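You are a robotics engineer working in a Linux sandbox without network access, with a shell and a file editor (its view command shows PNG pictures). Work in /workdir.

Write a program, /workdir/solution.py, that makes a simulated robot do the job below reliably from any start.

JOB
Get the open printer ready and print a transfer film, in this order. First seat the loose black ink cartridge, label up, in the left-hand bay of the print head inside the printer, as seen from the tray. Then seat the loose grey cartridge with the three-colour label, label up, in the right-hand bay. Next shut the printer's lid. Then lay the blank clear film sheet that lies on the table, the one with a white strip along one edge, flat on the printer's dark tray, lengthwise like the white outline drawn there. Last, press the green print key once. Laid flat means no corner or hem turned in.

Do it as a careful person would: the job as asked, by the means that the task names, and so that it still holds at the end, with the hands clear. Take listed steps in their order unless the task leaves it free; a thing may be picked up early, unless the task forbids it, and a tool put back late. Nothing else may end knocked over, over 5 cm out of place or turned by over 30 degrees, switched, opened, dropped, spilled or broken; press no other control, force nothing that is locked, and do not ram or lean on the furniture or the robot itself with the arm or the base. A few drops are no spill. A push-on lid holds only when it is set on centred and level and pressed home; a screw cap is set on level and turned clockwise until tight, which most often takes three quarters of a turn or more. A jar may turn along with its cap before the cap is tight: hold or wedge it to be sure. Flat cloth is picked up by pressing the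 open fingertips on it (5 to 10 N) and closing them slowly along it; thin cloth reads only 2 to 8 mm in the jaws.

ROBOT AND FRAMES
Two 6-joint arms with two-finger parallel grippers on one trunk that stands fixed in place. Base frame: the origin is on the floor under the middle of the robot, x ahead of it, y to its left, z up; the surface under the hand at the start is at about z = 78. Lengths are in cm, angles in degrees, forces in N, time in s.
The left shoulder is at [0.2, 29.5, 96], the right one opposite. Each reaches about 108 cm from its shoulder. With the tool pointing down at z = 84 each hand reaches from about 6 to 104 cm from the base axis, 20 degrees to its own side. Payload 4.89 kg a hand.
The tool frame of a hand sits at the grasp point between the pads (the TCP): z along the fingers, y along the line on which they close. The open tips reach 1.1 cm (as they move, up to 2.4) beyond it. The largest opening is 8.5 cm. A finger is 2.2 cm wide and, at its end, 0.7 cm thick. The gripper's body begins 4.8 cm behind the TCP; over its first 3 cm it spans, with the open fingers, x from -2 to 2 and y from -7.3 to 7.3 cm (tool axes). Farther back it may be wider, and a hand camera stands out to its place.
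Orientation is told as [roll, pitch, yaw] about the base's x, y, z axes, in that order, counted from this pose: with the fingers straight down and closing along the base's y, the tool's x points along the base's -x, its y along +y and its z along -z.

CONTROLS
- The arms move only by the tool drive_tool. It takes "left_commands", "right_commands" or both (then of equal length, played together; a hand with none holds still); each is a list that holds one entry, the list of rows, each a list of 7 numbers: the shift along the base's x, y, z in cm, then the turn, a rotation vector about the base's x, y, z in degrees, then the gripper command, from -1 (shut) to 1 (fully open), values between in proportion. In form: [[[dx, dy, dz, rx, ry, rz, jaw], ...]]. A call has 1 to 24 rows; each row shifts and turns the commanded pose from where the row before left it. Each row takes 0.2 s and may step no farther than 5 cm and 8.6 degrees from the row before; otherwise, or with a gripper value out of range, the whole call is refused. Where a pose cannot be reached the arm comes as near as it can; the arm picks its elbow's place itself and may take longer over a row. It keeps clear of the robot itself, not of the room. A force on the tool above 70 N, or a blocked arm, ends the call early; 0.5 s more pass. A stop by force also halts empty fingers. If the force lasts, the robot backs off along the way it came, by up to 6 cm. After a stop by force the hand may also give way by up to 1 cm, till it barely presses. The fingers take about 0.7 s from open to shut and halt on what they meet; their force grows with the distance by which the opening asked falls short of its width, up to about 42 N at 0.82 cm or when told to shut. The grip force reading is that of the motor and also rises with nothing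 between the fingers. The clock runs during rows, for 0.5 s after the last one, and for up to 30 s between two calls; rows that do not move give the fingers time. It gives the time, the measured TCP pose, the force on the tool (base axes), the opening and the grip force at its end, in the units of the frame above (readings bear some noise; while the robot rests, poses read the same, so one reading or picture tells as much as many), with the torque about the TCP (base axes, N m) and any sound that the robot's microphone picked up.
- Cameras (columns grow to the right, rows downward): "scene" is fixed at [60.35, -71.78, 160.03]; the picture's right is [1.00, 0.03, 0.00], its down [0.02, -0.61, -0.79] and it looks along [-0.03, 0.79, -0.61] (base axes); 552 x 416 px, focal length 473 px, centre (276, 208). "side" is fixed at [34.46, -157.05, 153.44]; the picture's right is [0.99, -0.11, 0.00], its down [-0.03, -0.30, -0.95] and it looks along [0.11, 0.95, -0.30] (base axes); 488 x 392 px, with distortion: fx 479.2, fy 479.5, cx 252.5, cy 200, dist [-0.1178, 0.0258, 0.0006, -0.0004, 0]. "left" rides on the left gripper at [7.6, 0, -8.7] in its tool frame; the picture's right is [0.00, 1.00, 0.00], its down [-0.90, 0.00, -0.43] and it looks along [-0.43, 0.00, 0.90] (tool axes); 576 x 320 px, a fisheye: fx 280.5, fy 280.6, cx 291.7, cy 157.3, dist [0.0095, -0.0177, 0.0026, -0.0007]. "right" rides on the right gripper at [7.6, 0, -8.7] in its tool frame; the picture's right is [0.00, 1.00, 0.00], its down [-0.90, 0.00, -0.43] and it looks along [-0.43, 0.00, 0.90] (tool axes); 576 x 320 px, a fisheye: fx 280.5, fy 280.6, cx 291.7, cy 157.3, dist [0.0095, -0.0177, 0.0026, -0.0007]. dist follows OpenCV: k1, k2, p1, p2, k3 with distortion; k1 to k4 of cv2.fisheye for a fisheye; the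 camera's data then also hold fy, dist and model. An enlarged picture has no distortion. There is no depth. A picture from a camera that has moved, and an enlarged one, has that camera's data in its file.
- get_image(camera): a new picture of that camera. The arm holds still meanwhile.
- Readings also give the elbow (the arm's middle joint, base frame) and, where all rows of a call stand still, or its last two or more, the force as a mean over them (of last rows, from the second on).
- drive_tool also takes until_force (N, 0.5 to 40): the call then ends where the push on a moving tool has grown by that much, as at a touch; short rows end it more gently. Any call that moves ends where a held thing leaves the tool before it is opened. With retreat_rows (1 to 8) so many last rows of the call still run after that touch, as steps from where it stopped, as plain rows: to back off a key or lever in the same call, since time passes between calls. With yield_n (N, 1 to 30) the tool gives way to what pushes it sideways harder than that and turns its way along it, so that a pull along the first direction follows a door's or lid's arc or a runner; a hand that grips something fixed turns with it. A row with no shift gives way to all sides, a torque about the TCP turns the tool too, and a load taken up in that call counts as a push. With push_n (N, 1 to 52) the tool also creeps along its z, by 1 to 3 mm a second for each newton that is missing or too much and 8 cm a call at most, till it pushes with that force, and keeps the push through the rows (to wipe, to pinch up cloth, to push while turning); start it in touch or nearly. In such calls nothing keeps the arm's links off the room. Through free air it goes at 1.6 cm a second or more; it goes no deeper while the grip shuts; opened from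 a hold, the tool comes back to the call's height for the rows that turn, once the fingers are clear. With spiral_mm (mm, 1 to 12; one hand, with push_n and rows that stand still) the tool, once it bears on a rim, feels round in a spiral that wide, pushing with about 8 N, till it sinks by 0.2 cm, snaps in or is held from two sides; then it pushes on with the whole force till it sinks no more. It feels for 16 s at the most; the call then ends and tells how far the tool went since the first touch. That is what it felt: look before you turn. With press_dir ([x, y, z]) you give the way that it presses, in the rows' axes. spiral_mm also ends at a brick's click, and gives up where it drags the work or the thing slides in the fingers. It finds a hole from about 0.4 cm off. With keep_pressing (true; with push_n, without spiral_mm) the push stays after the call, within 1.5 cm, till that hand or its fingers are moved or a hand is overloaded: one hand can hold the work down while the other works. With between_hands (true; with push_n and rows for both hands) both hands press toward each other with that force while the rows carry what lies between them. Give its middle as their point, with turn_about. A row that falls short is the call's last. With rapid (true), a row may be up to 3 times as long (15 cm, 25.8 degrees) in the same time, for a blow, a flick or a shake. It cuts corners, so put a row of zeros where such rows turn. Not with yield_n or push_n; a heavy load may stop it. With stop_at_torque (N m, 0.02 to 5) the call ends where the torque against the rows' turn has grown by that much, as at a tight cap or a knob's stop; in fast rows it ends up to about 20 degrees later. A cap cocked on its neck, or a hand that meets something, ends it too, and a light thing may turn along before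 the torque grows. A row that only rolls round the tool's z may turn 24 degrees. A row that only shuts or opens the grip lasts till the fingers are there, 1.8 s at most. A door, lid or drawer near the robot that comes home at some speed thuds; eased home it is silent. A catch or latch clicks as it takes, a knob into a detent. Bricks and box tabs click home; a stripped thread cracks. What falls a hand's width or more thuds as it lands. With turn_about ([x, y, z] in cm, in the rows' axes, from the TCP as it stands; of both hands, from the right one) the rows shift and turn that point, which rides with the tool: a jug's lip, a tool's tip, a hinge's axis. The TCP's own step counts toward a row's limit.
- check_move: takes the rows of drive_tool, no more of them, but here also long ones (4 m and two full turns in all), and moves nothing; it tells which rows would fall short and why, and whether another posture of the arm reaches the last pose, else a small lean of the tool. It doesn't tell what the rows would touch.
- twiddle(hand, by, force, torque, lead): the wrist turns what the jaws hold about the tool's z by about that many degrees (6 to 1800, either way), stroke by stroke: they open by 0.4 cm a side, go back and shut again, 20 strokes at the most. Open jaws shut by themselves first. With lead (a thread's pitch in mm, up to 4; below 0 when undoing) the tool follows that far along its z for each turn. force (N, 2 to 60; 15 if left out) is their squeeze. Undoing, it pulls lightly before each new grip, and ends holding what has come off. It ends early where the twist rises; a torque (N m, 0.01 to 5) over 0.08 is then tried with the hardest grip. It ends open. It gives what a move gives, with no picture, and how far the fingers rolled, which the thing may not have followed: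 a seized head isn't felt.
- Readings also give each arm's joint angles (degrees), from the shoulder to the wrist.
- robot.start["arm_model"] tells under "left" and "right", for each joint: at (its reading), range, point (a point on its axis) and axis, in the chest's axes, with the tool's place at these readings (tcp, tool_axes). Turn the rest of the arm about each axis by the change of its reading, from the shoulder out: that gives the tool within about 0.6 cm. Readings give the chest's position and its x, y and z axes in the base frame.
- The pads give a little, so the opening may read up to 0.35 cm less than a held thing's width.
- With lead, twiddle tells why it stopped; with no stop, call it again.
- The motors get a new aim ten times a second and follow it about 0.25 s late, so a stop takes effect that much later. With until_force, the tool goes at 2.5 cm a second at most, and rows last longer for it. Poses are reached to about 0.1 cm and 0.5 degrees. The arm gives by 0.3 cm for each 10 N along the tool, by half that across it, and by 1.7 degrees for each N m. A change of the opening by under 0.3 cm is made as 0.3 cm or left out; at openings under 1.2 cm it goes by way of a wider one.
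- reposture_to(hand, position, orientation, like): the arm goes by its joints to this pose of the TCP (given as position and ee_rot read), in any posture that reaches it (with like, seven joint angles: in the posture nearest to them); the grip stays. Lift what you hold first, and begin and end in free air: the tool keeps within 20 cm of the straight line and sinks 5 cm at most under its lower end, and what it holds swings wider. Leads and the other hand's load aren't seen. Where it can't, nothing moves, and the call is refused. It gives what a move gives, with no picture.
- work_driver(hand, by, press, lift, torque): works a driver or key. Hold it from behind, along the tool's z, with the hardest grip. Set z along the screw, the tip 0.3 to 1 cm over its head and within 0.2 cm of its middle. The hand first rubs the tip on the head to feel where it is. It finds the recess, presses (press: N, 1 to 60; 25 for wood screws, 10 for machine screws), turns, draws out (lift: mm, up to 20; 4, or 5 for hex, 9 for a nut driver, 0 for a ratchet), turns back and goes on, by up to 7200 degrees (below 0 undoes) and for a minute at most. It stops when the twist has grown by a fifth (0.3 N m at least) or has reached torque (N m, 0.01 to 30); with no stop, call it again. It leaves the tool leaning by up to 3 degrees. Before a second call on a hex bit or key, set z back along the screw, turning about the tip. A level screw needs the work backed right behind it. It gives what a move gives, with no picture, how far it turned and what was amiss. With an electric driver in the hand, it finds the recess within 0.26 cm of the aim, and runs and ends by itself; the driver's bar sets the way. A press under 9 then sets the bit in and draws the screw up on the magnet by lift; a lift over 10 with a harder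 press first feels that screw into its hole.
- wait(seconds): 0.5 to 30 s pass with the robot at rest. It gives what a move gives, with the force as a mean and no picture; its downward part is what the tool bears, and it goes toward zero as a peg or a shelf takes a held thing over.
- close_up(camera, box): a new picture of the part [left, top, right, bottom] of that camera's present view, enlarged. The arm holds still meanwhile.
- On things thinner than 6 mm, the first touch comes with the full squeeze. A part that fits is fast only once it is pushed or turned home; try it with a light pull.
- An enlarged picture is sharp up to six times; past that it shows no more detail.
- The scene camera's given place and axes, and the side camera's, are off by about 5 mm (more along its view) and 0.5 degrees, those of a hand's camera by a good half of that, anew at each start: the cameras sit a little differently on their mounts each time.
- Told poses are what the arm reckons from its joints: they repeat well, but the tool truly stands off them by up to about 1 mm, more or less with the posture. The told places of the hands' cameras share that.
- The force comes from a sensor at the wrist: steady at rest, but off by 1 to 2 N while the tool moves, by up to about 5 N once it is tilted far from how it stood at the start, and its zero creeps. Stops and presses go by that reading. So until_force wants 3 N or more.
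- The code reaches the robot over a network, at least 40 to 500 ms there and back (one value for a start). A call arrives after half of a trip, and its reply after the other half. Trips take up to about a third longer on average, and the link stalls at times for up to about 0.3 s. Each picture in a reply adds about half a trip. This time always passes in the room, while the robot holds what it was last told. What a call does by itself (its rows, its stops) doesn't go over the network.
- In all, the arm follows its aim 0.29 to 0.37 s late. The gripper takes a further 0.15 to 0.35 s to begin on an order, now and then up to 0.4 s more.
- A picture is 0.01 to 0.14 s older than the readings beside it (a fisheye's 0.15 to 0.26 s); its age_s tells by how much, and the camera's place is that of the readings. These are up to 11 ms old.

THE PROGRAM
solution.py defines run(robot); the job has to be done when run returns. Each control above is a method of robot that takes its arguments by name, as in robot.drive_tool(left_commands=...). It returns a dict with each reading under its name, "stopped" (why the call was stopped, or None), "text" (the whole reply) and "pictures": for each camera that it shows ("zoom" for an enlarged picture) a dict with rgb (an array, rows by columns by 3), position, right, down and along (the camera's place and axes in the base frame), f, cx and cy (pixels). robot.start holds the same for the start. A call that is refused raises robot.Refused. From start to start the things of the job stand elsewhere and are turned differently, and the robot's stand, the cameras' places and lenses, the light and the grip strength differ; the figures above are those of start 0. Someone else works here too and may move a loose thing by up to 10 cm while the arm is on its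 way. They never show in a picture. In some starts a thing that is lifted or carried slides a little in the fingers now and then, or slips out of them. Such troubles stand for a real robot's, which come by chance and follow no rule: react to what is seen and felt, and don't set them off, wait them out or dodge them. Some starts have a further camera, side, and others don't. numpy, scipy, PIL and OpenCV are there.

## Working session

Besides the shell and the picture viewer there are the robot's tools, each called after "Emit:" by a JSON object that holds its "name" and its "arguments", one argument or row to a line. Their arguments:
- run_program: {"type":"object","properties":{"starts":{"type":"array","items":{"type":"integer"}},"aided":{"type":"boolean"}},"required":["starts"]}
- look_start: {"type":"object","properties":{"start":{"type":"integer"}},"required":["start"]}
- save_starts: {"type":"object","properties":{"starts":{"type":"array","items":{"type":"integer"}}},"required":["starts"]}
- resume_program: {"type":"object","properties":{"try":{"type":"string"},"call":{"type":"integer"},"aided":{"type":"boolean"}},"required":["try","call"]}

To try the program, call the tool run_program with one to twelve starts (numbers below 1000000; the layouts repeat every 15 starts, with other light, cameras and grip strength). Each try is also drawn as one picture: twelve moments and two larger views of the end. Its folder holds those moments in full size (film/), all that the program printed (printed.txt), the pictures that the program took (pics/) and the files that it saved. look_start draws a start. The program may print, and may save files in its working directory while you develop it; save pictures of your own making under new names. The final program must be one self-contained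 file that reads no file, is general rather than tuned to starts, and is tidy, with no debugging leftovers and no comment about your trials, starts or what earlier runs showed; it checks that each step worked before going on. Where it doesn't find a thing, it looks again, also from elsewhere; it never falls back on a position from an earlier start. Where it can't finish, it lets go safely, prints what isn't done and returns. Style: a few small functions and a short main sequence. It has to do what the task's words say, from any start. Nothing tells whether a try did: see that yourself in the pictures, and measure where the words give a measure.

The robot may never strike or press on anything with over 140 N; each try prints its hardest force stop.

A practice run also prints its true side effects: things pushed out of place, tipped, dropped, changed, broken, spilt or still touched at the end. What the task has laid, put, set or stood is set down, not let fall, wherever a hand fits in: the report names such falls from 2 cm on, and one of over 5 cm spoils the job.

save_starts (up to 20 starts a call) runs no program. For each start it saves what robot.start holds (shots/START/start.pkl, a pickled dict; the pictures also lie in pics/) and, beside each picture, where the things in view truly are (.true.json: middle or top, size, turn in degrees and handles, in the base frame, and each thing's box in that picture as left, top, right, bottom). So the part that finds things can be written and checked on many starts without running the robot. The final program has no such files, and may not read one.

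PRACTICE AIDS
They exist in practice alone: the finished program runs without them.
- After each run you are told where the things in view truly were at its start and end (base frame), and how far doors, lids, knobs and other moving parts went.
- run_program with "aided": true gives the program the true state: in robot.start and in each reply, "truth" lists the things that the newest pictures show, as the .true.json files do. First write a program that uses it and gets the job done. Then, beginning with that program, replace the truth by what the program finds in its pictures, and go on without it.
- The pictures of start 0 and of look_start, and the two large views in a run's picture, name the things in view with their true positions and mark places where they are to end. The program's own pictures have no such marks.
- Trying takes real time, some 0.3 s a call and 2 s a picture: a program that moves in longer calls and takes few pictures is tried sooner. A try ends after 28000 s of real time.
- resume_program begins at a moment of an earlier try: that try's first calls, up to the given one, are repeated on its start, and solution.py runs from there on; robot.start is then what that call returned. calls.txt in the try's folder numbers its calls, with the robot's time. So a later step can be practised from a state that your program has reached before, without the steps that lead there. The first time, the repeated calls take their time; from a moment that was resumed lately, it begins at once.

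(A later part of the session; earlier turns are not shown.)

Emit:
{"name": "run_program", "arguments": {
  "starts": [55,56,57,58,59,60,61,62,63,64,65,66]
}}

```text
start 55: the program ran to its end; ended at 1988 s after 775 calls; force stops 0; side effects: none; picture: runs/028_start55/film.png
truly, at the start (base frame, cm): black ink cartridge middle [45.7, 34.9, 80.9], turned 90.0 degrees; black cartridge bay top [89.8, 18.0, 84.0], turned -90.0 degrees; colour ink cartridge middle [42.7, 47.6, 80.9], turned -16.0 degrees; colour cartridge bay top [89.8, 11.0, 84.0], turned -90.0 degrees; printer lid middle [101.0, 4.0, 101.8], turned to 105.0 degrees (shut 0.0, open 105.0); blank film middle [35.0, 4.0, 78.0], its own corners [[45.5, -10.9, 78.0], [24.5, -10.9, 78.0], [24.5, 18.8, 78.0], [45.5, 18.8, 78.0]], 100% lying open; printer tray top [68.5, 4.0, 81.5], turned -90.0 degrees; print key middle [62.0, -13.3, 83.1], slid to -0.0 (shut 0.0, open 0.2); plant spray bottle trigger middle [76.4, 32.0, 96.0], turned to -0.0 degrees (shut 0.0, open 20.0)
truly, at the end (base frame, cm): black ink cartridge middle [60.7, 7.1, 84.4], turned -90.0 degrees; black cartridge bay top [89.8, 16.3, 84.0], turned -90.0 degrees; colour ink cartridge middle [42.7, 47.6, 80.9], turned -16.0 degrees; colour cartridge bay top [89.8, 9.3, 84.0], turned -90.0 degrees; printer lid middle [101.0, 4.0, 101.8], turned to 105.0 degrees (shut 0.0, open 105.0); blank film middle [35.0, 4.0, 78.0], its own corners [[45.5, -10.9, 78.0], [24.5, -10.8, 78.0], [24.5, 18.8, 78.0], [45.5, 18.8, 78.0]], 100% lying open; printer tray top [68.8, 4.0, 81.5], turned -90.0 degrees; print key middle [62.0, -13.3, 83.1], slid to -0.0 (shut 0.0, open 0.2); printer tray middle [68.8, 4.0,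 81.1], slid to 0.33 (shut 0.0, open 34.8); plant spray bottle trigger middle [76.4, 32.0, 96.0], turned to -0.0 degrees (shut 0.0, open 20.0); power key middle [55.0, -13.3, 83.1], slid to -0.0 (shut 0.0, open 0.2); clean key middle [69.0, -13.3, 83.1], slid to -0.0 (shut 0.0, open 0.2); plant spray bottle middle [79.5, 32.0, 89.2], turned 0.0 degrees; print head middle [91.8, 12.8, 84.7], slid to 1.65 (shut 0.0, open 21.0); round brush middle [79.3, 40.8, 88.9], turned -17.0 degrees; flat brush middle [78.0, 45.8, 89.0], turned -158.0 degrees
truly, parts that move: printer lid turns from 0 (shut) to 105 (open) degrees: 105 at the start, 105 to 105 on the way, 105 at the end; print key slides from 0 (shut) to 2 (open) mm: -0 at the start, -0 to -0 on the way, -0 at the end; plant spray bottle trigger turns from 0 (shut) to 20 (open) degrees: -0 at the start, -0 to -0 on the way, -0 at the end; printer tray slides from 0 (shut) to 348 (open) mm: 0 at the start, 0 to 3.3 on the way, 3.3 at the end; clean key slides from 0 (shut) to 2 (open) mm: -0 at the start, -0 to -0 on the way, -0 at the end; power key slides from 0 (shut) to 2 (open) mm: -0 at the start, -0 to -0 on the way, -0 at the end; print head slides from 0 (shut) to 210 (open) mm: 0 at the start, 0 to 16.5 on the way, 16.5 at the end; dryer switch turns from -11 (shut) to 11 (open) degrees: -11 at the start, -11 to -11 on the way, -11 at the end
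seat_cartridge: the black cartridge did not go into its bay
seat_cartridge: the black cartridge did not go into its bay
seat_cartridge: the black cartridge did not go into its bay
seat_cartridge: the black cartridge did not go into its bay
seat_cartridge: the black cartridge did not go into its bay
seat_cartridge: the black cartridge did not go into its bay
seat_cartridge: the black cartridge did not go into its bay
seat_cartridge: the black cartridge did not go into its bay
seat_cartridge: the black cartridge did not go into its bay
seat_cartridge: the black cartridge did not go into its bay
Not done: seat the black cartridge, seat the colour cartridge, shut the lid, lay the film on the tray, press the print key, see the print through

start 56: the program ran to its end; ended at 446 s after 220 calls; force stops 0; side effects: none; picture: runs/028_start56/film.png
truly, at the start (base frame, cm): black ink cartridge middle [41.1, 34.8, 80.9], turned 141.0 degrees; black cartridge bay top [84.8, 18.0, 84.0], turned -90.0 degrees; colour ink cartridge middle [33.8, 19.3, 80.9], turned -128.0 degrees; colour cartridge bay top [84.8, 11.0, 84.0], turned -90.0 degrees; printer lid middle [96.0, 4.0, 101.8], turned to 105.0 degrees (shut 0.0, open 105.0); blank film middle [30.0, 3.9, 78.0], its own corners [[40.5, -10.9, 78.0], [19.5, -10.9, 78.0], [19.5, 18.8, 78.0], [40.5, 18.8, 78.0]], 100% lying open; printer tray top [63.5, 4.0, 81.5], turned -90.0 degrees; print key middle [57.0, -13.2, 83.1], slid to -0.0 (shut 0.0, open 0.2)
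truly, at the end (base frame, cm): black ink cartridge middle [84.7, 18.1, 86.9], turned -90.0 degrees; black cartridge bay top [84.8, 18.0, 84.0], turned -90.0 degrees; colour ink cartridge middle [84.8, 11.1, 86.9], turned -90.0 degrees; colour cartridge bay top [84.8, 11.0, 84.0], turned -90.0 degrees; printer lid middle [85.4, 4.0, 92.4], turned to -0.0 degrees (shut 0.0, open 105.0); blank film middle [63.6, 4.0, 81.5], its own corners [[48.7, -6.5, 81.5], [48.8, 14.5, 81.5], [78.5, 14.5, 81.5], [78.4, -6.5, 81.5]], 100% lying open; printer tray top [63.6, 4.0, 81.5], turned -90.0 degrees; print key middle [57.0, -13.2, 83.1], slid to -0.0 (shut 0.0, open 0.2); printer tray middle [63.6, 4.0, 81.1], slid to 0.06 (shut 0.0, open 34.8); power key middle [50.0, -13.2, 83.1], slid to -0.0 (shut 0.0, open 0.2); clean key middle [64.0, -13.2, 83.1], slid to -0.0 (shut 0.0, open 0.2); plant spray bottle trigger middle [71.4, 32.0, 96.0], turned to -0.0 degrees (shut 0.0, open 20.0); plant spray bottle middle [74.5, 32.0, 89.2], turned 0.0 degrees; print head middle [86.8, 14.5, 84.7], slid to 0.04 (shut 0.0, open 21.0); dryer switch middle [60.5, -30.5, 83.6], turned to -11.0 degrees (shut -11.0, open 11.0); craft dryer middle [61.5, -30.5, 80.6], turned -90.0 degrees
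truly, parts that move: printer lid turns from 0 (shut) to 105 (open) degrees: 105 at the start, -0 to 105 on the way, -0 at the end; print key slides from 0 (shut) to 2 (open) mm: -0 at the start, -0 to 1.3 on the way, -0 at the end; plant spray bottle trigger turns from 0 (shut) to 20 (open) degrees: -0 at the start, -0 to -0 on the way, -0 at the end; printer tray slides from 0 (shut) to 348 (open) mm: 0 at the start, 0 to 278.7 on the way, 0.6 at the end; clean key slides from 0 (shut) to 2 (open) mm: -0 at the start, -0 to -0 on the way, -0 at the end; power key slides from 0 (shut) to 2 (open) mm: -0 at the start, -0 to -0 on the way, -0 at the end; print head slides from 0 (shut) to 210 (open) mm: 0 at the start, 0 to 204.5 on the way, 0.4 at the end; dryer switch turns from -11 (shut) to 11 (open) degrees: -11 at the start, -11 to -11 on the way, -11 at the end
The film is printed.

start 57: the program ran to its end; ended at 628 s after 286 calls; force stops 0; side effects: none; picture: runs/028_start57/film.png
truly, at the start (base frame, cm): black ink cartridge middle [40.4, 32.1, 80.9], turned -135.0 degrees; black cartridge bay top [84.8, 13.0, 84.0], turned -90.0 degrees; colour ink cartridge middle [30.5, 37.4, 80.9], turned 24.0 degrees; colour cartridge bay top [84.8, 6.0, 84.0], turned -90.0 degrees; printer lid middle [96.0, -1.0, 101.8], turned to 105.0 degrees (shut 0.0, open 105.0); blank film middle [30.0, -1.0, 78.0], its own corners [[40.5, -15.9, 78.0], [19.5, -15.9, 78.0], [19.5, 13.8, 78.0], [40.5, 13.8, 78.0]], 100% lying open; printer tray top [63.5, -1.0, 81.5], turned -90.0 degrees; print key middle [57.0, -18.3, 83.1], slid to -0.0 (shut 0.0, open 0.2); power key middle [50.0, -18.3, 83.1], slid to -0.0 (shut 0.0, open 0.2)
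truly, at the end (base frame, cm): black ink cartridge middle [84.7, 13.0, 86.9], turned -90.0 degrees; black cartridge bay top [84.8, 12.9, 84.0], turned -90.0 degrees; colour ink cartridge middle [84.8, 6.0, 86.9], turned -90.0 degrees; colour cartridge bay top [84.8, 5.9, 84.0], turned -90.0 degrees; printer lid middle [85.4, -1.0, 92.4], turned to -0.0 degrees (shut 0.0, open 105.0); blank film middle [63.5, -1.0, 81.5], its own corners [[48.6, -11.5, 81.5], [48.6, 9.4, 81.5], [78.3, 9.5, 81.5], [78.3, -11.5, 81.5]], 100% lying open; printer tray top [63.6, -1.0, 81.5], turned -90.0 degrees; print key middle [57.0, -18.3, 83.1], slid to -0.0 (shut 0.0, open 0.2); printer tray middle [63.6, -1.0, 81.1], slid to 0.06 (shut 0.0, open 34.8); power key middle [50.0, -18.3, 83.1], slid to -0.0 (shut 0.0, open 0.2); clean key middle [64.0, -18.3, 83.1], slid to -0.0 (shut 0.0, open 0.2); plant spray bottle trigger middle [71.4, 27.0, 96.0], turned to -0.0 degrees (shut 0.0, open 20.0); print head middle [86.8, 9.4, 84.7], slid to 0.04 (shut 0.0, open 21.0); plant spray bottle middle [74.5, 27.0, 89.2], turned 0.0 degrees; dryer switch middle [60.5, -35.5, 83.6], turned to -11.0 degrees (shut -11.0, open 11.0); craft dryer middle [61.5, -35.5, 80.6], turned -90.0 degrees
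truly, parts that move: printer lid turns from 0 (shut) to 105 (open) degrees: 105 at the start, -0 to 105 on the way, -0 at the end; print key slides from 0 (shut) to 2 (open) mm: -0 at the start, -0 to 1.4 on the way, -0 at the end; power key slides from 0 (shut) to 2 (open) mm: -0 at the start, -0 to -0 on the way, -0 at the end; plant spray bottle trigger turns from 0 (shut) to 20 (open) degrees: -0 at the start, -0 to -0 on the way, -0 at the end; printer tray slides from 0 (shut) to 348 (open) mm: 0 at the start, 0 to 271.8 on the way, 0.6 at the end; clean key slides from 0 (shut) to 2 (open) mm: -0 at the start, -0 to -0 on the way, -0 at the end; print head slides from 0 (shut) to 210 (open) mm: 0 at the start, 0 to 128.1 on the way, 0.4 at the end; dryer switch turns from -11 (shut) to 11 (open) degrees: -11 at the start, -11 to -11 on the way, -11 at the end
seat_cartridge: the hand was stopped: stopped in row 4 (left hand): the held thing left the tool; the commanded pose is now the measured one
seat_cartridge: the hand was stopped: stopped in row 10 (left hand): the held thing left the tool; the commanded pose is now the measured one
The film is printed.

start 58: the program ran to its end; ended at 632 s after 294 calls; force stops 0; side effects: none; picture: runs/028_start58/film.png
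truly, at the start (base frame, cm): black ink cartridge middle [46.3, 30.1, 80.9], turned -138.0 degrees; colour ink cartridge middle [44.7, 37.9, 80.9], turned 104.0 degrees; colour cartridge bay top [89.8, 6.0, 84.0], turned -90.0 degrees; printer lid middle [101.0, -1.0, 101.8], turned to 105.0 degrees (shut 0.0, open 105.0); blank film middle [35.0, -1.0, 78.0], its own corners [[45.5, -15.9, 78.0], [24.5, -15.9, 78.0], [24.5, 13.8, 78.0], [45.5, 13.8, 78.0]], 100% lying open; printer tray top [68.5, -1.0, 81.5], turned -90.0 degrees; print key middle [62.0, -18.3, 83.1], slid to -0.0 (shut 0.0, open 0.2); plant spray bottle trigger middle [76.4, 27.0, 96.0], turned to -0.0 degrees (shut 0.0, open 20.0); power key middle [55.0, -18.3, 83.1], slid to -0.0 (shut 0.0, open 0.2)
truly, at the end (base frame, cm): black ink cartridge middle [89.9, 12.9, 86.9], turned -90.0 degrees; colour ink cartridge middle [89.9, 6.0, 86.9], turned -90.0 degrees; colour cartridge bay top [89.8, 6.0, 84.0], turned -90.0 degrees; printer lid middle [90.4, -1.0, 92.4], turned to -0.0 degrees (shut 0.0, open 105.0); blank film middle [68.4, -1.5, 81.5], its own corners [[53.6, -12.0, 81.5], [53.5, 9.0, 81.5], [83.2, 9.0, 81.5], [83.3, -12.0, 81.5]], 100% lying open; printer tray top [68.6, -1.0, 81.5], turned -90.0 degrees; print key middle [62.0, -18.3, 83.1], slid to -0.0 (shut 0.0, open 0.2); printer tray middle [68.6, -1.0, 81.1], slid to 0.06 (shut 0.0, open 34.8); power key middle [55.0, -18.3, 83.1], slid to -0.0 (shut 0.0, open 0.2); clean key middle [69.0, -18.3, 83.1], slid to -0.0 (shut 0.0, open 0.2); plant spray bottle trigger middle [76.4, 27.0, 96.0], turned to -0.0 degrees (shut 0.0, open 20.0); plant spray bottle middle [79.5, 27.0, 89.2], turned 0.0 degrees; print head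 middle [91.8, 9.5, 84.7], slid to 0.02 (shut 0.0, open 21.0); dryer switch middle [65.5, -35.5, 83.6], turned to -11.0 degrees (shut -11.0, open 11.0); craft dryer middle [66.5, -35.5, 80.6], turned -90.0 degrees
truly, parts that move: printer lid turns from 0 (shut) to 105 (open) degrees: 105 at the start, -0 to 105 on the way, -0 at the end; print key slides from 0 (shut) to 2 (open) mm: -0 at the start, -0 to 1.4 on the way, -0 at the end; plant spray bottle trigger turns from 0 (shut) to 20 (open) degrees: -0 at the start, -0 to -0 on the way, -0 at the end; power key slides from 0 (shut) to 2 (open) mm: -0 at the start, -0 to -0 on the way, -0 at the end; printer tray slides from 0 (shut) to 348 (open) mm: 0 at the start, 0 to 270.1 on the way, 0.6 at the end; clean key slides from 0 (shut) to 2 (open) mm: -0 at the start, -0 to -0 on the way, -0 at the end; print head slides from 0 (shut) to 210 (open) mm: 0 at the start, 0 to 208.6 on the way, 0.2 at the end; dryer switch turns from -11 (shut) to 11 (open) degrees: -11 at the start, -11 to -11 on the way, -11 at the end
seat_cartridge: the colour cartridge did not go into its bay
lay_film: the hand was stopped: stopped in row 1 (left hand): the held thing left the tool; the commanded pose is now the measured one
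The film is printed.

start 59: the program ran to its end; ended at 426 s after 218 calls; force stops 0; side effects: none; picture: runs/028_start59/film.png
truly, at the start (base frame, cm): black ink cartridge middle [30.2, 16.5, 80.9], turned 104.0 degrees; black cartridge bay top [84.8, 13.0, 84.0], turned -90.0 degrees; colour ink cartridge middle [28.3, 33.1, 80.9], turned 90.0 degrees; colour cartridge bay top [84.8, 6.0, 84.0], turned -90.0 degrees; printer lid middle [96.0, -1.0, 101.8], turned to 105.0 degrees (shut 0.0, open 105.0); blank film middle [30.0, -1.0, 78.0], its own corners [[40.5, -15.8, 78.0], [19.5, -15.8, 78.0], [19.5, 13.8, 78.0], [40.5, 13.8, 78.0]], 100% lying open; printer tray top [63.5, -1.0, 81.5], turned -90.0 degrees; print key middle [57.0, -18.2, 83.1], slid to -0.0 (shut 0.0, open 0.2); power key middle [50.0, -18.2, 83.1], slid to -0.0 (shut 0.0, open 0.2); plant spray bottle trigger middle [71.4, 27.0, 96.0], turned to -0.0 degrees (shut 0.0, open 20.0)
truly, at the end (base frame, cm): black ink cartridge middle [84.7, 13.1, 86.9], turned -90.0 degrees; colour ink cartridge middle [84.7, 6.1, 86.9], turned -90.0 degrees; colour cartridge bay top [84.8, 6.0, 84.0], turned -90.0 degrees; printer lid middle [85.4, -1.0, 92.4], turned to -0.0 degrees (shut 0.0, open 105.0); blank film middle [63.2, -0.5, 81.5], its own corners [[48.3, -11.0, 81.5], [48.4, 10.0, 81.5], [78.1, 9.9, 81.5], [78.0, -11.1, 81.5]], 100% lying open; printer tray top [63.6, -1.0, 81.5], turned -90.0 degrees; print key middle [57.0, -18.2, 83.1], slid to -0.0 (shut 0.0, open 0.2); printer tray middle [63.6, -1.0, 81.1], slid to 0.06 (shut 0.0, open 34.8); power key middle [50.0, -18.2, 83.1], slid to -0.0 (shut 0.0, open 0.2); clean key middle [64.0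, -18.2, 83.1], slid to -0.0 (shut 0.0, open 0.2); plant spray bottle trigger middle [71.4, 27.0, 96.0], turned to -0.0 degrees (shut 0.0, open 20.0); print head middle [86.8, 9.5, 84.7], slid to 0.04 (shut 0.0, open 21.0); plant spray bottle middle [74.5, 27.0, 89.2], turned 0.0 degrees; dryer switch middle [60.5, -35.5, 83.6], turned to -11.0 degrees (shut -11.0, open 11.0); craft dryer middle [61.5, -35.5, 80.6], turned -90.0 degrees
truly, parts that move: printer lid turns from 0 (shut) to 105 (open) degrees: 105 at the start, -0 to 105 on the way, -0 at the end; print key slides from 0 (shut) to 2 (open) mm: -0 at the start, -0 to 1.4 on the way, -0 at the end; power key slides from 0 (shut) to 2 (open) mm: -0 at the start, -0 to -0 on the way, -0 at the end; plant spray bottle trigger turns from 0 (shut) to 20 (open) degrees: -0 at the start, -0 to -0 on the way, -0 at the end; printer tray slides from 0 (shut) to 348 (open) mm: 0 at the start, 0 to 286 on the way, 0.6 at the end; clean key slides from 0 (shut) to 2 (open) mm: -0 at the start, -0 to -0 on the way, -0 at the end; print head slides from 0 (shut) to 210 (open) mm: 0 at the start, 0 to 209.5 on the way, 0.4 at the end; dryer switch turns from -11 (shut) to 11 (open) degrees: -11 at the start, -11 to -11 on the way, -11 at the end
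The film is printed.

start 60: the program ran to its end; ended at 715 s after 297 calls; force stops 0; side effects: none; picture: runs/028_start60/film.png
truly, at the start (base frame, cm): black ink cartridge middle [42.1, 19.0, 80.9], turned -81.0 degrees; black cartridge bay top [84.8, 13.0, 84.0], turned -90.0 degrees; colour ink cartridge middle [29.2, 29.9, 80.9], turned -144.0 degrees; colour cartridge bay top [84.8, 6.0, 84.0], turned -90.0 degrees; printer lid middle [96.0, -1.0, 101.8], turned to 105.0 degrees (shut 0.0, open 105.0); blank film middle [30.0, -1.0, 78.0], its own corners [[40.5, -15.9, 78.0], [19.5, -15.9, 78.0], [19.5, 13.8, 78.0], [40.5, 13.8, 78.0]], 100% lying open; printer tray top [63.5, -1.0, 81.5], turned -90.0 degrees; print key middle [57.0, -18.3, 83.1], slid to -0.0 (shut 0.0, open 0.2)
truly, at the end (base frame, cm): black ink cartridge middle [84.7, 13.0, 86.9], turned -90.0 degrees; black cartridge bay top [84.8, 12.9, 84.0], turned -90.0 degrees; colour ink cartridge middle [84.9, 6.0, 86.9], turned -90.0 degrees; colour cartridge bay top [84.8, 5.9, 84.0], turned -90.0 degrees; printer lid middle [85.4, -1.0, 92.4], turned to -0.0 degrees (shut 0.0, open 105.0); blank film middle [63.6, -1.1, 81.5], its own corners [[48.7, -11.5, 81.5], [48.8, 9.5, 81.5], [78.5, 9.3, 81.5], [78.4, -11.7, 81.5]], 100% lying open; printer tray top [63.6, -1.0, 81.5], turned -90.0 degrees; print key middle [57.0, -18.3, 83.1], slid to -0.0 (shut 0.0, open 0.2); printer tray middle [63.6, -1.0, 81.1], slid to 0.08 (shut 0.0, open 34.8); power key middle [50.0, -18.3, 83.1], slid to -0.0 (shut 0.0, open 0.2); clean key middle [64.0, -18.3, 83.1], slid to -0.0 (shut 0.0, open 0.2); plant spray bottle trigger middle [71.4, 27.0, 96.0], turned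 to -0.0 degrees (shut 0.0, open 20.0); plant spray bottle middle [74.5, 27.0, 89.2], turned 0.0 degrees; print head middle [86.8, 9.4, 84.7], slid to 0.04 (shut 0.0, open 21.0); dryer switch middle [60.5, -35.5, 83.6], turned to -11.0 degrees (shut -11.0, open 11.0); craft dryer middle [61.5, -35.5, 80.6], turned -90.0 degrees
truly, parts that move: printer lid turns from 0 (shut) to 105 (open) degrees: 105 at the start, -0 to 105 on the way, -0 at the end; print key slides from 0 (shut) to 2 (open) mm: -0 at the start, -0 to 1.3 on the way, -0 at the end; plant spray bottle trigger turns from 0 (shut) to 20 (open) degrees: -0 at the start, -0 to -0 on the way, -0 at the end; printer tray slides from 0 (shut) to 348 (open) mm: 0 at the start, 0 to 283.4 on the way, 0.8 at the end; clean key slides from 0 (shut) to 2 (open) mm: -0 at the start, -0 to -0 on the way, -0 at the end; power key slides from 0 (shut) to 2 (open) mm: -0 at the start, -0 to -0 on the way, -0 at the end; print head slides from 0 (shut) to 210 (open) mm: 0 at the start, 0 to 209.5 on the way, 0.4 at the end; dryer switch turns from -11 (shut) to 11 (open) degrees: -11 at the start, -11 to -11 on the way, -11 at the end
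seat_cartridge: the hand was stopped: stopped in row 4 (left hand): the held thing left the tool; the commanded pose is now the measured one
The film is printed.

start 61: the program ran to its end; ended at 440 s after 218 calls; force stops 0; side effects: none; picture: runs/028_start61/film.png
truly, at the start (base frame, cm): black ink cartridge middle [39.4, 27.3, 80.9], turned -1.0 degrees; black cartridge bay top [84.8, 13.0, 84.0], turned -90.0 degrees; colour ink cartridge middle [30.7, 26.3, 80.9], turned -120.0 degrees; colour cartridge bay top [84.8, 6.0, 84.0], turned -90.0 degrees; printer lid middle [96.0, -1.0, 101.8], turned to 105.0 degrees (shut 0.0, open 105.0); blank film middle [30.0, -1.0, 78.0], its own corners [[40.5, -15.9, 78.0], [19.5, -15.9, 78.0], [19.5, 13.8, 78.0], [40.5, 13.8, 78.0]], 100% lying open; printer tray top [63.5, -1.0, 81.5], turned -90.0 degrees; print key middle [57.0, -18.3, 83.1], slid to -0.0 (shut 0.0, open 0.2); power key middle [50.0, -18.3, 83.1], slid to -0.0 (shut 0.0, open 0.2); clean key middle [64.0, -18.3, 83.1], slid to -0.0 (shut 0.0, open 0.2); dryer switch middle [60.5, -35.5, 83.6], turned to -11.0 degrees (shut -11.0, open 11.0); plant spray bottle trigger middle [71.4, 27.0, 96.0], turned to -0.0 degrees (shut 0.0, open 20.0); craft dryer middle [61.5, -35.5, 80.6], turned -90.0 degrees; printer tray middle [63.5, -1.0, 81.1], slid to 0.0 (shut 0.0, open 34.8)
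truly, at the end (base frame, cm): black ink cartridge middle [84.8, 13.0, 86.9], turned -90.0 degrees; black cartridge bay top [84.8, 12.9, 84.0], turned -90.0 degrees; colour ink cartridge middle [84.8, 6.0, 86.9], turned -90.0 degrees; colour cartridge bay top [84.8, 5.9, 84.0], turned -90.0 degrees; printer lid middle [85.4, -1.0, 92.4], turned to -0.0 degrees (shut 0.0, open 105.0); blank film middle [63.7, -0.9, 81.5], its own corners [[48.9, -11.5, 81.5], [48.9, 9.5, 81.5], [78.6, 9.6, 81.5], [78.6, -11.4, 81.5]], 100% lying open; printer tray top [63.6, -1.0, 81.5], turned -90.0 degrees; print key middle [57.0, -18.3, 83.1], slid to -0.0 (shut 0.0, open 0.2); printer tray middle [63.6, -1.0, 81.1], slid to 0.07 (shut 0.0, open 34.8); power key middle [50.0, -18.3, 83.1], slid to -0.0 (shut 0.0, open 0.2); clean key middle [64.0, -18.3, 83.1], slid to -0.0 (shut 0.0, open 0.2); plant spray bottle trigger middle [71.4, 27.0, 96.0], turned to -0.0 degrees (shut 0.0, open 20.0); plant spray bottle middle [74.5, 27.0, 89.2], turned 0.0 degrees; print head middle [86.8, 9.4, 84.7], slid to 0.04 (shut 0.0, open 21.0); dryer switch middle [60.5, -35.5, 83.6], turned to -11.0 degrees (shut -11.0, open 11.0); craft dryer middle [61.5, -35.5, 80.6], turned -90.0 degrees
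truly, parts that move: printer lid turns from 0 (shut) to 105 (open) degrees: 105 at the start, -0 to 105 on the way, -0 at the end; print key slides from 0 (shut) to 2 (open) mm: -0 at the start, -0 to 1.4 on the way, -0 at the end; power key slides from 0 (shut) to 2 (open) mm: -0 at the start, -0 to -0 on the way, -0 at the end; clean key slides from 0 (shut) to 2 (open) mm: -0 at the start, -0 to -0 on the way, -0 at the end; dryer switch turns from -11 (shut) to 11 (open) degrees: -11 at the start, -11 to -11 on the way, -11 at the end; plant spray bottle trigger turns from 0 (shut) to 20 (open) degrees: -0 at the start, -0 to -0 on the way, -0 at the end; printer tray slides from 0 (shut) to 348 (open) mm: 0 at the start, 0 to 275.4 on the way, 0.7 at the end; print head slides from 0 (shut) to 210 (open) mm: 0 at the start, 0 to 209.8 on the way, 0.4 at the end
The film is printed.

start 62: the program ran to its end; ended at 439 s after 210 calls; force stops 0; side effects: none; picture: runs/028_start62/film.png
truly, at the start (base frame, cm): black ink cartridge middle [40.1, 35.0, 80.9], turned -22.0 degrees; black cartridge bay top [84.8, 13.0, 84.0], turned -90.0 degrees; colour ink cartridge middle [36.1, 16.7, 80.9], turned -32.0 degrees; colour cartridge bay top [84.8, 6.0, 84.0], turned -90.0 degrees; printer lid middle [96.0, -1.0, 101.8], turned to 105.0 degrees (shut 0.0, open 105.0); blank film middle [30.0, -1.0, 78.0], its own corners [[40.5, -15.8, 78.0], [19.5, -15.8, 78.0], [19.5, 13.8, 78.0], [40.5, 13.8, 78.0]], 100% lying open; printer tray top [63.5, -1.0, 81.5], turned -90.0 degrees; print key middle [57.0, -18.2, 83.1], slid to -0.0 (shut 0.0, open 0.2); power key middle [50.0, -18.2, 83.1], slid to -0.0 (shut 0.0, open 0.2)
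truly, at the end (base frame, cm): black ink cartridge middle [84.9, 13.0, 86.9], turned -90.0 degrees; black cartridge bay top [84.8, 13.0, 84.0], turned -90.0 degrees; colour ink cartridge middle [84.7, 5.9, 86.9], turned -90.0 degrees; colour cartridge bay top [84.8, 6.0, 84.0], turned -90.0 degrees; printer lid middle [85.4, -1.0, 92.4], turned to -0.0 degrees (shut 0.0, open 105.0); blank film middle [63.7, -0.8, 81.5], its own corners [[48.9, -11.3, 81.5], [48.9, 9.7, 81.5], [78.6, 9.7, 81.5], [78.6, -11.3, 81.5]], 100% lying open; printer tray top [63.6, -1.0, 81.5], turned -90.0 degrees; print key middle [57.0, -18.2, 83.1], slid to -0.0 (shut 0.0, open 0.2); printer tray middle [63.6, -1.0, 81.1], slid to 0.08 (shut 0.0, open 34.8); power key middle [50.0, -18.2, 83.1], slid to -0.0 (shut 0.0, open 0.2); clean key middle [64.0, -18.2, 83.1], slid to -0.0 (shut 0.0, open 0.2); plant spray bottle trigger middle [71.4, 27.0, 96.0], turned to -0.0 degrees (shut 0.0, open 20.0); print head middle [86.8, 9.5, 84.7], slid to 0.02 (shut 0.0, open 21.0); plant spray bottle middle [74.5, 27.0, 89.2], turned 0.0 degrees; dryer switch middle [60.5, -35.5, 83.6], turned to -11.0 degrees (shut -11.0, open 11.0); craft dryer middle [61.5, -35.5, 80.6], turned -90.0 degrees
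truly, parts that move: printer lid turns from 0 (shut) to 105 (open) degrees: 105 at the start, -0 to 105 on the way, -0 at the end; print key slides from 0 (shut) to 2 (open) mm: -0 at the start, -0 to 1.3 on the way, -0 at the end; power key slides from 0 (shut) to 2 (open) mm: -0 at the start, -0 to -0 on the way, -0 at the end; plant spray bottle trigger turns from 0 (shut) to 20 (open) degrees: -0 at the start, -0 to -0 on the way, -0 at the end; printer tray slides from 0 (shut) to 348 (open) mm: 0 at the start, 0 to 283.9 on the way, 0.8 at the end; clean key slides from 0 (shut) to 2 (open) mm: -0 at the start, -0 to -0 on the way, -0 at the end; print head slides from 0 (shut) to 210 (open) mm: 0 at the start, 0 to 209.7 on the way, 0.2 at the end; dryer switch turns from -11 (shut) to 11 (open) degrees: -11 at the start, -11 to -11 on the way, -11 at the end
The film is printed.

start 63: the program ran to its end; ended at 609 s after 306 calls; force stops 0; side effects: none; picture: runs/028_start63/film.png
truly, at the start (base frame, cm): black ink cartridge middle [39.3, 17.4, 80.9], turned 171.0 degrees; black cartridge bay top [84.8, 13.0, 84.0], turned -90.0 degrees; colour ink cartridge middle [33.0, 37.3, 80.9], turned -112.0 degrees; colour cartridge bay top [84.8, 6.0, 84.0], turned -90.0 degrees; printer lid middle [96.0, -1.0, 101.8], turned to 105.0 degrees (shut 0.0, open 105.0); blank film middle [30.0, -1.0, 78.0], its own corners [[40.5, -15.9, 78.0], [19.5, -15.9, 78.0], [19.5, 13.8, 78.0], [40.5, 13.8, 78.0]], 100% lying open; printer tray top [63.5, -1.0, 81.5], turned -90.0 degrees; print key middle [57.0, -18.3, 83.1], slid to -0.0 (shut 0.0, open 0.2); power key middle [50.0, -18.3, 83.1], slid to -0.0 (shut 0.0, open 0.2);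 dryer switch middle [60.5, -35.5, 83.6], turned to -11.0 degrees (shut -11.0, open 11.0); clean key middle [64.0, -18.3, 83.1], slid to -0.0 (shut 0.0, open 0.2)
truly, at the end (base frame, cm): black ink cartridge middle [84.7, 13.1, 86.9], turned -90.0 degrees; black cartridge bay top [84.8, 13.0, 84.0], turned -90.0 degrees; colour ink cartridge middle [84.7, 6.1, 86.9], turned -90.0 degrees; colour cartridge bay top [84.8, 6.0, 84.0], turned -90.0 degrees; printer lid middle [85.4, -1.0, 92.4], turned to -0.0 degrees (shut 0.0, open 105.0); blank film middle [63.6, -1.2, 81.5], its own corners [[48.8, -11.8, 81.5], [48.7, 9.2, 81.5], [78.4, 9.4, 81.5], [78.5, -11.6, 81.5]], 100% lying open; printer tray top [63.6, -1.0, 81.5], turned -90.0 degrees; print key middle [57.0, -18.3, 83.1], slid to -0.0 (shut 0.0, open 0.2); printer tray middle [63.6, -1.0, 81.1], slid to 0.07 (shut 0.0, open 34.8); power key middle [50.0, -18.3, 83.1], slid to -0.0 (shut 0.0, open 0.2); clean key middle [64.0, -18.3, 83.1], slid to -0.0 (shut 0.0, open 0.2); plant spray bottle trigger middle [71.4, 27.0, 96.0], turned to -0.0 degrees (shut 0.0, open 20.0); plant spray bottle middle [74.5, 27.0, 89.2], turned 0.0 degrees; print head middle [86.8, 9.5, 84.7], slid to 0.0 (shut 0.0, open 21.0); dryer switch middle [60.5, -35.5, 83.6], turned to -11.0 degrees (shut -11.0, open 11.0); craft dryer middle [61.5, -35.5, 80.6], turned -90.0 degrees
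truly, parts that move: printer lid turns from 0 (shut) to 105 (open) degrees: 105 at the start, -0 to 105 on the way, -0 at the end; print key slides from 0 (shut) to 2 (open) mm: -0 at the start, -0 to 1.2 on the way, -0 at the end; power key slides from 0 (shut) to 2 (open) mm: -0 at the start, -0 to -0 on the way, -0 at the end; dryer switch turns from -11 (shut) to 11 (open) degrees: -11 at the start, -11 to -11 on the way, -11 at the end; clean key slides from 0 (shut) to 2 (open) mm: -0 at the start, -0 to -0 on the way, -0 at the end; plant spray bottle trigger turns from 0 (shut) to 20 (open) degrees: -0 at the start, -0 to -0 on the way, -0 at the end; printer tray slides from 0 (shut) to 348 (open) mm: 0 at the start, 0 to 274.5 on the way, 0.7 at the end; print head slides from 0 (shut) to 210 (open) mm: 0 at the start, 0 to 204.5 on the way, 0 at the end
seat_cartridge: the hand was stopped: stopped in row 8 (left hand): the held thing left the tool; the commanded pose is now the measured one
The film is printed.

start 64: the program ran to its end; ended at 419 s after 220 calls; force stops 0; side effects: none; picture: runs/028_start64/film.png
truly, at the start (base frame, cm): black ink cartridge middle [49.0, 25.0, 80.9], turned -90.0 degrees; black cartridge bay top [89.8, 13.0, 84.0], turned -90.0 degrees; colour ink cartridge middle [47.3, 43.7, 80.9], turned 173.0 degrees; colour cartridge bay top [89.8, 6.0, 84.0], turned -90.0 degrees; printer lid middle [101.0, -1.0, 101.8], turned to 105.0 degrees (shut 0.0, open 105.0); blank film middle [35.0, -1.0, 78.0], its own corners [[45.5, -15.8, 78.0], [24.5, -15.8, 78.0], [24.5, 13.8, 78.0], [45.5, 13.8, 78.0]], 100% lying open; printer tray top [68.5, -1.0, 81.5], turned -90.0 degrees; print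 key middle [62.0, -18.2, 83.1], slid to -0.0 (shut 0.0, open 0.2); plant spray bottle trigger middle [76.4, 27.0, 96.0], turned to -0.0 degrees (shut 0.0, open 20.0)
truly, at the end (base frame, cm): black ink cartridge middle [89.7, 13.1, 86.9], turned -90.0 degrees; black cartridge bay top [89.8, 13.0, 84.0], turned -90.0 degrees; colour ink cartridge middle [89.9, 6.1, 86.9], turned -90.0 degrees; colour cartridge bay top [89.8, 6.0, 84.0], turned -90.0 degrees; printer lid middle [90.4, -1.0, 92.4], turned to -0.0 degrees (shut 0.0, open 105.0); blank film middle [68.7, -0.9, 81.5], its own corners [[53.9, -11.4, 81.5], [53.9, 9.6, 81.5], [83.6, 9.6, 81.5], [83.6, -11.4, 81.5]], 100% lying open; printer tray top [68.6, -1.0, 81.5], turned -90.0 degrees; print key middle [62.0, -18.2, 83.1], slid to -0.0 (shut 0.0, open 0.2); printer tray middle [68.6, -1.0, 81.1], slid to 0.05 (shut 0.0, open 34.8); power key middle [55.0, -18.2, 83.1], slid to -0.0 (shut 0.0, open 0.2); clean key middle [69.0, -18.2, 83.1], slid to -0.0 (shut 0.0, open 0.2); plant spray bottle trigger middle [76.4, 27.0, 96.0], turned to -0.0 degrees (shut 0.0, open 20.0); plant spray bottle middle [79.5, 27.0, 89.2], turned 0.0 degrees; print head middle [91.8, 9.5, 84.7], slid to 0.04 (shut 0.0, open 21.0); dryer switch middle [65.5, -35.5, 83.6], turned to -11.0 degrees (shut -11.0, open 11.0); craft dryer middle [66.5, -35.5, 80.6], turned -90.0 degrees
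truly, parts that move: printer lid turns from 0 (shut) to 105 (open) degrees: 105 at the start, -0 to 105 on the way, -0 at the end; print key slides from 0 (shut) to 2 (open) mm: -0 at the start, -0 to 1.5 on the way, -0 at the end; plant spray bottle trigger turns from 0 (shut) to 20 (open) degrees: -0 at the start, -0 to -0 on the way, -0 at the end; printer tray slides from 0 (shut) to 348 (open) mm: 0 at the start, 0 to 272.1 on the way, 0.5 at the end; clean key slides from 0 (shut) to 2 (open) mm: -0 at the start, -0 to -0 on the way, -0 at the end; power key slides from 0 (shut) to 2 (open) mm: -0 at the start, -0 to -0 on the way, -0 at the end; print head slides from 0 (shut) to 210 (open) mm: 0 at the start, 0 to 205.8 on the way, 0.4 at the end; dryer switch turns from -11 (shut) to 11 (open) degrees: -11 at the start, -11 to -11 on the way, -11 at the end
The film is printed.

start 65: the program ran to its end; ended at 541 s after 255 calls; force stops 0; side effects: none; picture: runs/028_start65/film.png
truly, at the start (base frame, cm): black ink cartridge middle [45.5, 27.0, 80.9], turned 20.0 degrees; black cartridge bay top [89.8, 18.0, 84.0], turned -90.0 degrees; colour ink cartridge middle [31.8, 19.5, 80.9], turned -94.0 degrees; colour cartridge bay top [89.8, 11.0, 84.0], turned -90.0 degrees; printer lid middle [101.0, 4.0, 101.8], turned to 105.0 degrees (shut 0.0, open 105.0); blank film middle [35.0, 4.0, 78.0], its own corners [[45.5, -10.8, 78.0], [24.5, -10.8, 78.0], [24.5, 18.9, 78.0], [45.5, 18.9, 78.0]], 100% lying open; printer tray top [68.5, 4.0, 81.5], turned -90.0 degrees; print key middle [62.0, -13.2, 83.1], slid to -0.0 (shut 0.0, open 0.2); power key middle [55.0, -13.2, 83.1], slid to -0.0 (shut 0.0, open 0.2)
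truly, at the end (base frame, cm): black ink cartridge middle [89.7, 18.1, 86.9], turned -90.0 degrees; colour ink cartridge middle [89.8, 11.1, 86.9], turned -90.0 degrees; colour cartridge bay top [89.8, 11.0, 84.0], turned -90.0 degrees; printer lid middle [90.4, 4.0, 92.4], turned to -0.0 degrees (shut 0.0, open 105.0); blank film middle [68.7, 4.0, 81.5], its own corners [[53.8, -6.6, 81.5], [53.8, 14.4, 81.5], [83.5, 14.5, 81.5], [83.5, -6.5, 81.5]], 100% lying open; printer tray top [68.6, 4.0, 81.5], turned -90.0 degrees; print key middle [62.0, -13.2, 83.1], slid to -0.0 (shut 0.0, open 0.2); printer tray middle [68.6, 4.0, 81.1], slid to 0.08 (shut 0.0, open 34.8); power key middle [55.0, -13.2, 83.1], slid to -0.0 (shut 0.0, open 0.2); clean key middle [69.0, -13.2, 83.1], slid to -0.0 (shut 0.0, open 0.2); plant spray bottle trigger middle [76.4, 32.0, 96.0], turned to -0.0 degrees (shut 0.0, open 20.0); plant spray bottle middle [79.5, 32.0, 89.2], turned 0.0 degrees; print head middle [91.8, 14.5, 84.7], slid to 0.04 (shut 0.0, open 21.0); dryer switch middle [65.5, -30.5, 83.6], turned to -11.0 degrees (shut -11.0, open 11.0); craft dryer middle [66.5, -30.5, 80.6], turned -90.0 degrees
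truly, parts that move: printer lid turns from 0 (shut) to 105 (open) degrees: 105 at the start, -0 to 105 on the way, -0 at the end; print key slides from 0 (shut) to 2 (open) mm: -0 at the start, -0 to 1.3 on the way, -0 at the end; power key slides from 0 (shut) to 2 (open) mm: -0 at the start, -0 to -0 on the way, -0 at the end; printer tray slides from 0 (shut) to 348 (open) mm: 0 at the start, 0 to 283.2 on the way, 0.8 at the end; plant spray bottle trigger turns from 0 (shut) to 20 (open) degrees: -0 at the start, -0 to -0 on the way, -0 at the end; clean key slides from 0 (shut) to 2 (open) mm: -0 at the start, -0 to -0 on the way, -0 at the end; print head slides from 0 (shut) to 210 (open) mm: 0 at the start, 0 to 208.4 on the way, 0.4 at the end; dryer switch turns from -11 (shut) to 11 (open) degrees: -11 at the start, -11 to -11 on the way, -11 at the end
seat_cartridge: the hand was stopped: stopped in row 9 (left hand): the held thing left the tool; the commanded pose is now the measured one
The film is printed.

start 66: the program ran to its end; ended at 456 s after 221 calls; force stops 0; side effects: none; picture: runs/028_start66/film.png
truly, at the start (base frame, cm): black ink cartridge middle [33.1, 25.5, 80.9], turned 137.0 degrees; black cartridge bay top [84.8, 18.0, 84.0], turned -90.0 degrees; colour ink cartridge middle [25.5, 25.1, 80.9], turned 134.0 degrees; colour cartridge bay top [84.8, 11.0, 84.0], turned -90.0 degrees; printer lid middle [96.0, 4.0, 101.8], turned to 105.0 degrees (shut 0.0, open 105.0); blank film middle [30.0, 4.0, 78.0], its own corners [[40.5, -10.8, 78.0], [19.5, -10.8, 78.0], [19.5, 18.8, 78.0], [40.5, 18.8, 78.0]], 100% lying open; printer tray top [63.5, 4.0, 81.5], turned -90.0 degrees; print key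 middle [57.0, -13.2, 83.1], slid to -0.0 (shut 0.0, open 0.2)
truly, at the end (base frame, cm): black ink cartridge middle [84.7, 18.1, 86.9], turned -90.0 degrees; black cartridge bay top [84.8, 18.0, 84.0], turned -90.0 degrees; colour ink cartridge middle [84.9, 11.1, 86.9], turned -90.0 degrees; colour cartridge bay top [84.8, 11.0, 84.0], turned -90.0 degrees; printer lid middle [85.4, 4.0, 92.4], turned to -0.0 degrees (shut 0.0, open 105.0); blank film middle [63.7, 3.9, 81.5], its own corners [[48.9, -6.6, 81.5], [48.9, 14.4, 81.5], [78.6, 14.4, 81.5], [78.6, -6.6, 81.5]], 99% lying open; printer tray top [63.6, 4.0, 81.5], turned -90.0 degrees; print key middle [57.0, -13.2, 83.1], slid to -0.0 (shut 0.0, open 0.2); printer tray middle [63.6, 4.0, 81.1], slid to 0.07 (shut 0.0, open 34.8); power key middle [50.0, -13.2, 83.1], slid to -0.0 (shut 0.0, open 0.2); clean key middle [64.0, -13.2, 83.1], slid to -0.0 (shut 0.0, open 0.2); plant spray bottle trigger middle [71.4, 32.0, 96.0], turned to -0.0 degrees (shut 0.0, open 20.0); plant spray bottle middle [74.5, 32.0, 89.2], turned 0.0 degrees; print head middle [86.8, 14.5, 84.7], slid to 0.04 (shut 0.0, open 21.0); dryer switch middle [60.5, -30.5, 83.6], turned to -11.0 degrees (shut -11.0, open 11.0); craft dryer middle [61.5, -30.5, 80.6], turned -90.0 degrees
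truly, parts that move: printer lid turns from 0 (shut) to 105 (open) degrees: 105 at the start, -0 to 105 on the way, -0 at the end; print key slides from 0 (shut) to 2 (open) mm: -0 at the start, -0 to 1.3 on the way, -0 at the end; plant spray bottle trigger turns from 0 (shut) to 20 (open) degrees: -0 at the start, -0 to -0 on the way, -0 at the end; printer tray slides from 0 (shut) to 348 (open) mm: 0 at the start, 0 to 283.7 on the way, 0.7 at the end; clean key slides from 0 (shut) to 2 (open) mm: -0 at the start, -0 to -0 on the way, -0 at the end; power key slides from 0 (shut) to 2 (open) mm: -0 at the start, -0 to -0 on the way, -0 at the end; print head slides from 0 (shut) to 210 (open) mm: 0 at the start, 0 to 199.6 on the way, 0.4 at the end; dryer switch turns from -11 (shut) to 11 (open) degrees: -11 at the start, -11 to -11 on the way, -11 at the end
The film is printed.
```

```bash
cd /workdir && ls runs/028_start55 runs/028_start55/pics | head -60; sed -n 45,125p runs/028_start55/calls.txt | cut -c1-220
```

```text
runs/028_start55:
calls.txt
film
film.png
pics
printed.txt
solution.py

runs/028_start55/pics:
000_left.json
000_left.png
000_right.json
000_right.png
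000_scene.json
000_scene.png
000_side.json
000_side.png
005_left.json
005_left.png
009_left.json
009_left.png
012_left.json
012_left.png
016_left.json
016_left.png
019_left.json
019_left.png
023_left.json
023_left.png
027_left.json
027_left.png
031_left.json
031_left.png
035_left.json
035_left.png
040_left.json
040_left.png
043_left.json
043_left.png
047_left.json
047_left.png
051_left.json
051_left.png
054_left.json
054_left.png
058_left.json
058_left.png
064_left.json
064_left.png
071_left.json
071_left.png
074_left.json
074_left.png
079_left.json
079_left.png
083_left.json
083_left.png
086_left.json
086_left.png
089_left.json
45 89.2 s get_image
46 91.4 s drive_tool
47 92.5 s wait
48 92.5 s get_image
49 101.3 s drive_tool
50 103.0 s drive_tool
51 104.1 s drive_tool
52 105.2 s wait
53 105.3 s get_image
54 106.9 s drive_tool
55 110.6 s drive_tool
56 112.5 s drive_tool
57 113.6 s wait
58 113.7 s get_image
59 115.4 s drive_tool
60 116.5 s wait
61 116.6 s get_image
62 122.2 s drive_tool
63 124.2 s drive_tool
64 125.3 s wait
65 125.4 s get_image
66 128.4 s drive_tool
67 129.5 s wait
68 129.5 s get_image
69 131.2 s drive_tool
70 132.2 s wait
71 132.4 s get_image
72 134.6 s drive_tool
73 135.7 s wait
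74 135.8 s get_image
75 137.2 s drive_tool
76 138.2 s wait
77 138.3 s get_image
78 139.3 s drive_tool
79 141.4 s drive_tool
80 160.1 s drive_tool
81 162.0 s drive_tool
82 163.5 s drive_tool
83 165.5 s drive_tool
84 166.6 s drive_tool
85 167.7 s wait
86 167.7 s get_image
87 169.7 s drive_tool
88 170.8 s wait
89 170.9 s get_image
90 172.8 s drive_tool
91 173.9 s wait
92 174.0 s get_image
93 175.5 s drive_tool
94 176.6 s wait
95 176.7 s get_image
96 208.3 s drive_tool
97 209.4 s wait
98 209.5 s get_image
99 211.5 s drive_tool
100 212.6 s wait
101 212.6 s get_image
102 214.1 s drive_tool
103 215.1 s wait
104 215.2 s get_image
105 220.0 s drive_tool
106 221.1 s drive_tool
107 222.2 s wait
108 222.3 s get_image
109 223.9 s drive_tool
110 227.8 s drive_tool
111 229.9 s drive_tool
112 231.0 s wait
113 231.1 s get_image
114 232.9 s drive_tool
115 233.9 s wait
116 234.0 s get_image
117 235.0 s drive_tool
118 236.1 s wait
119 236.2 s get_image
120 237.6 s drive_tool
121 238.6 s wait
122 238.7 s get_image
123 239.7 s drive_tool
124 241.7 s drive_tool
125 259.0 s drive_tool
```

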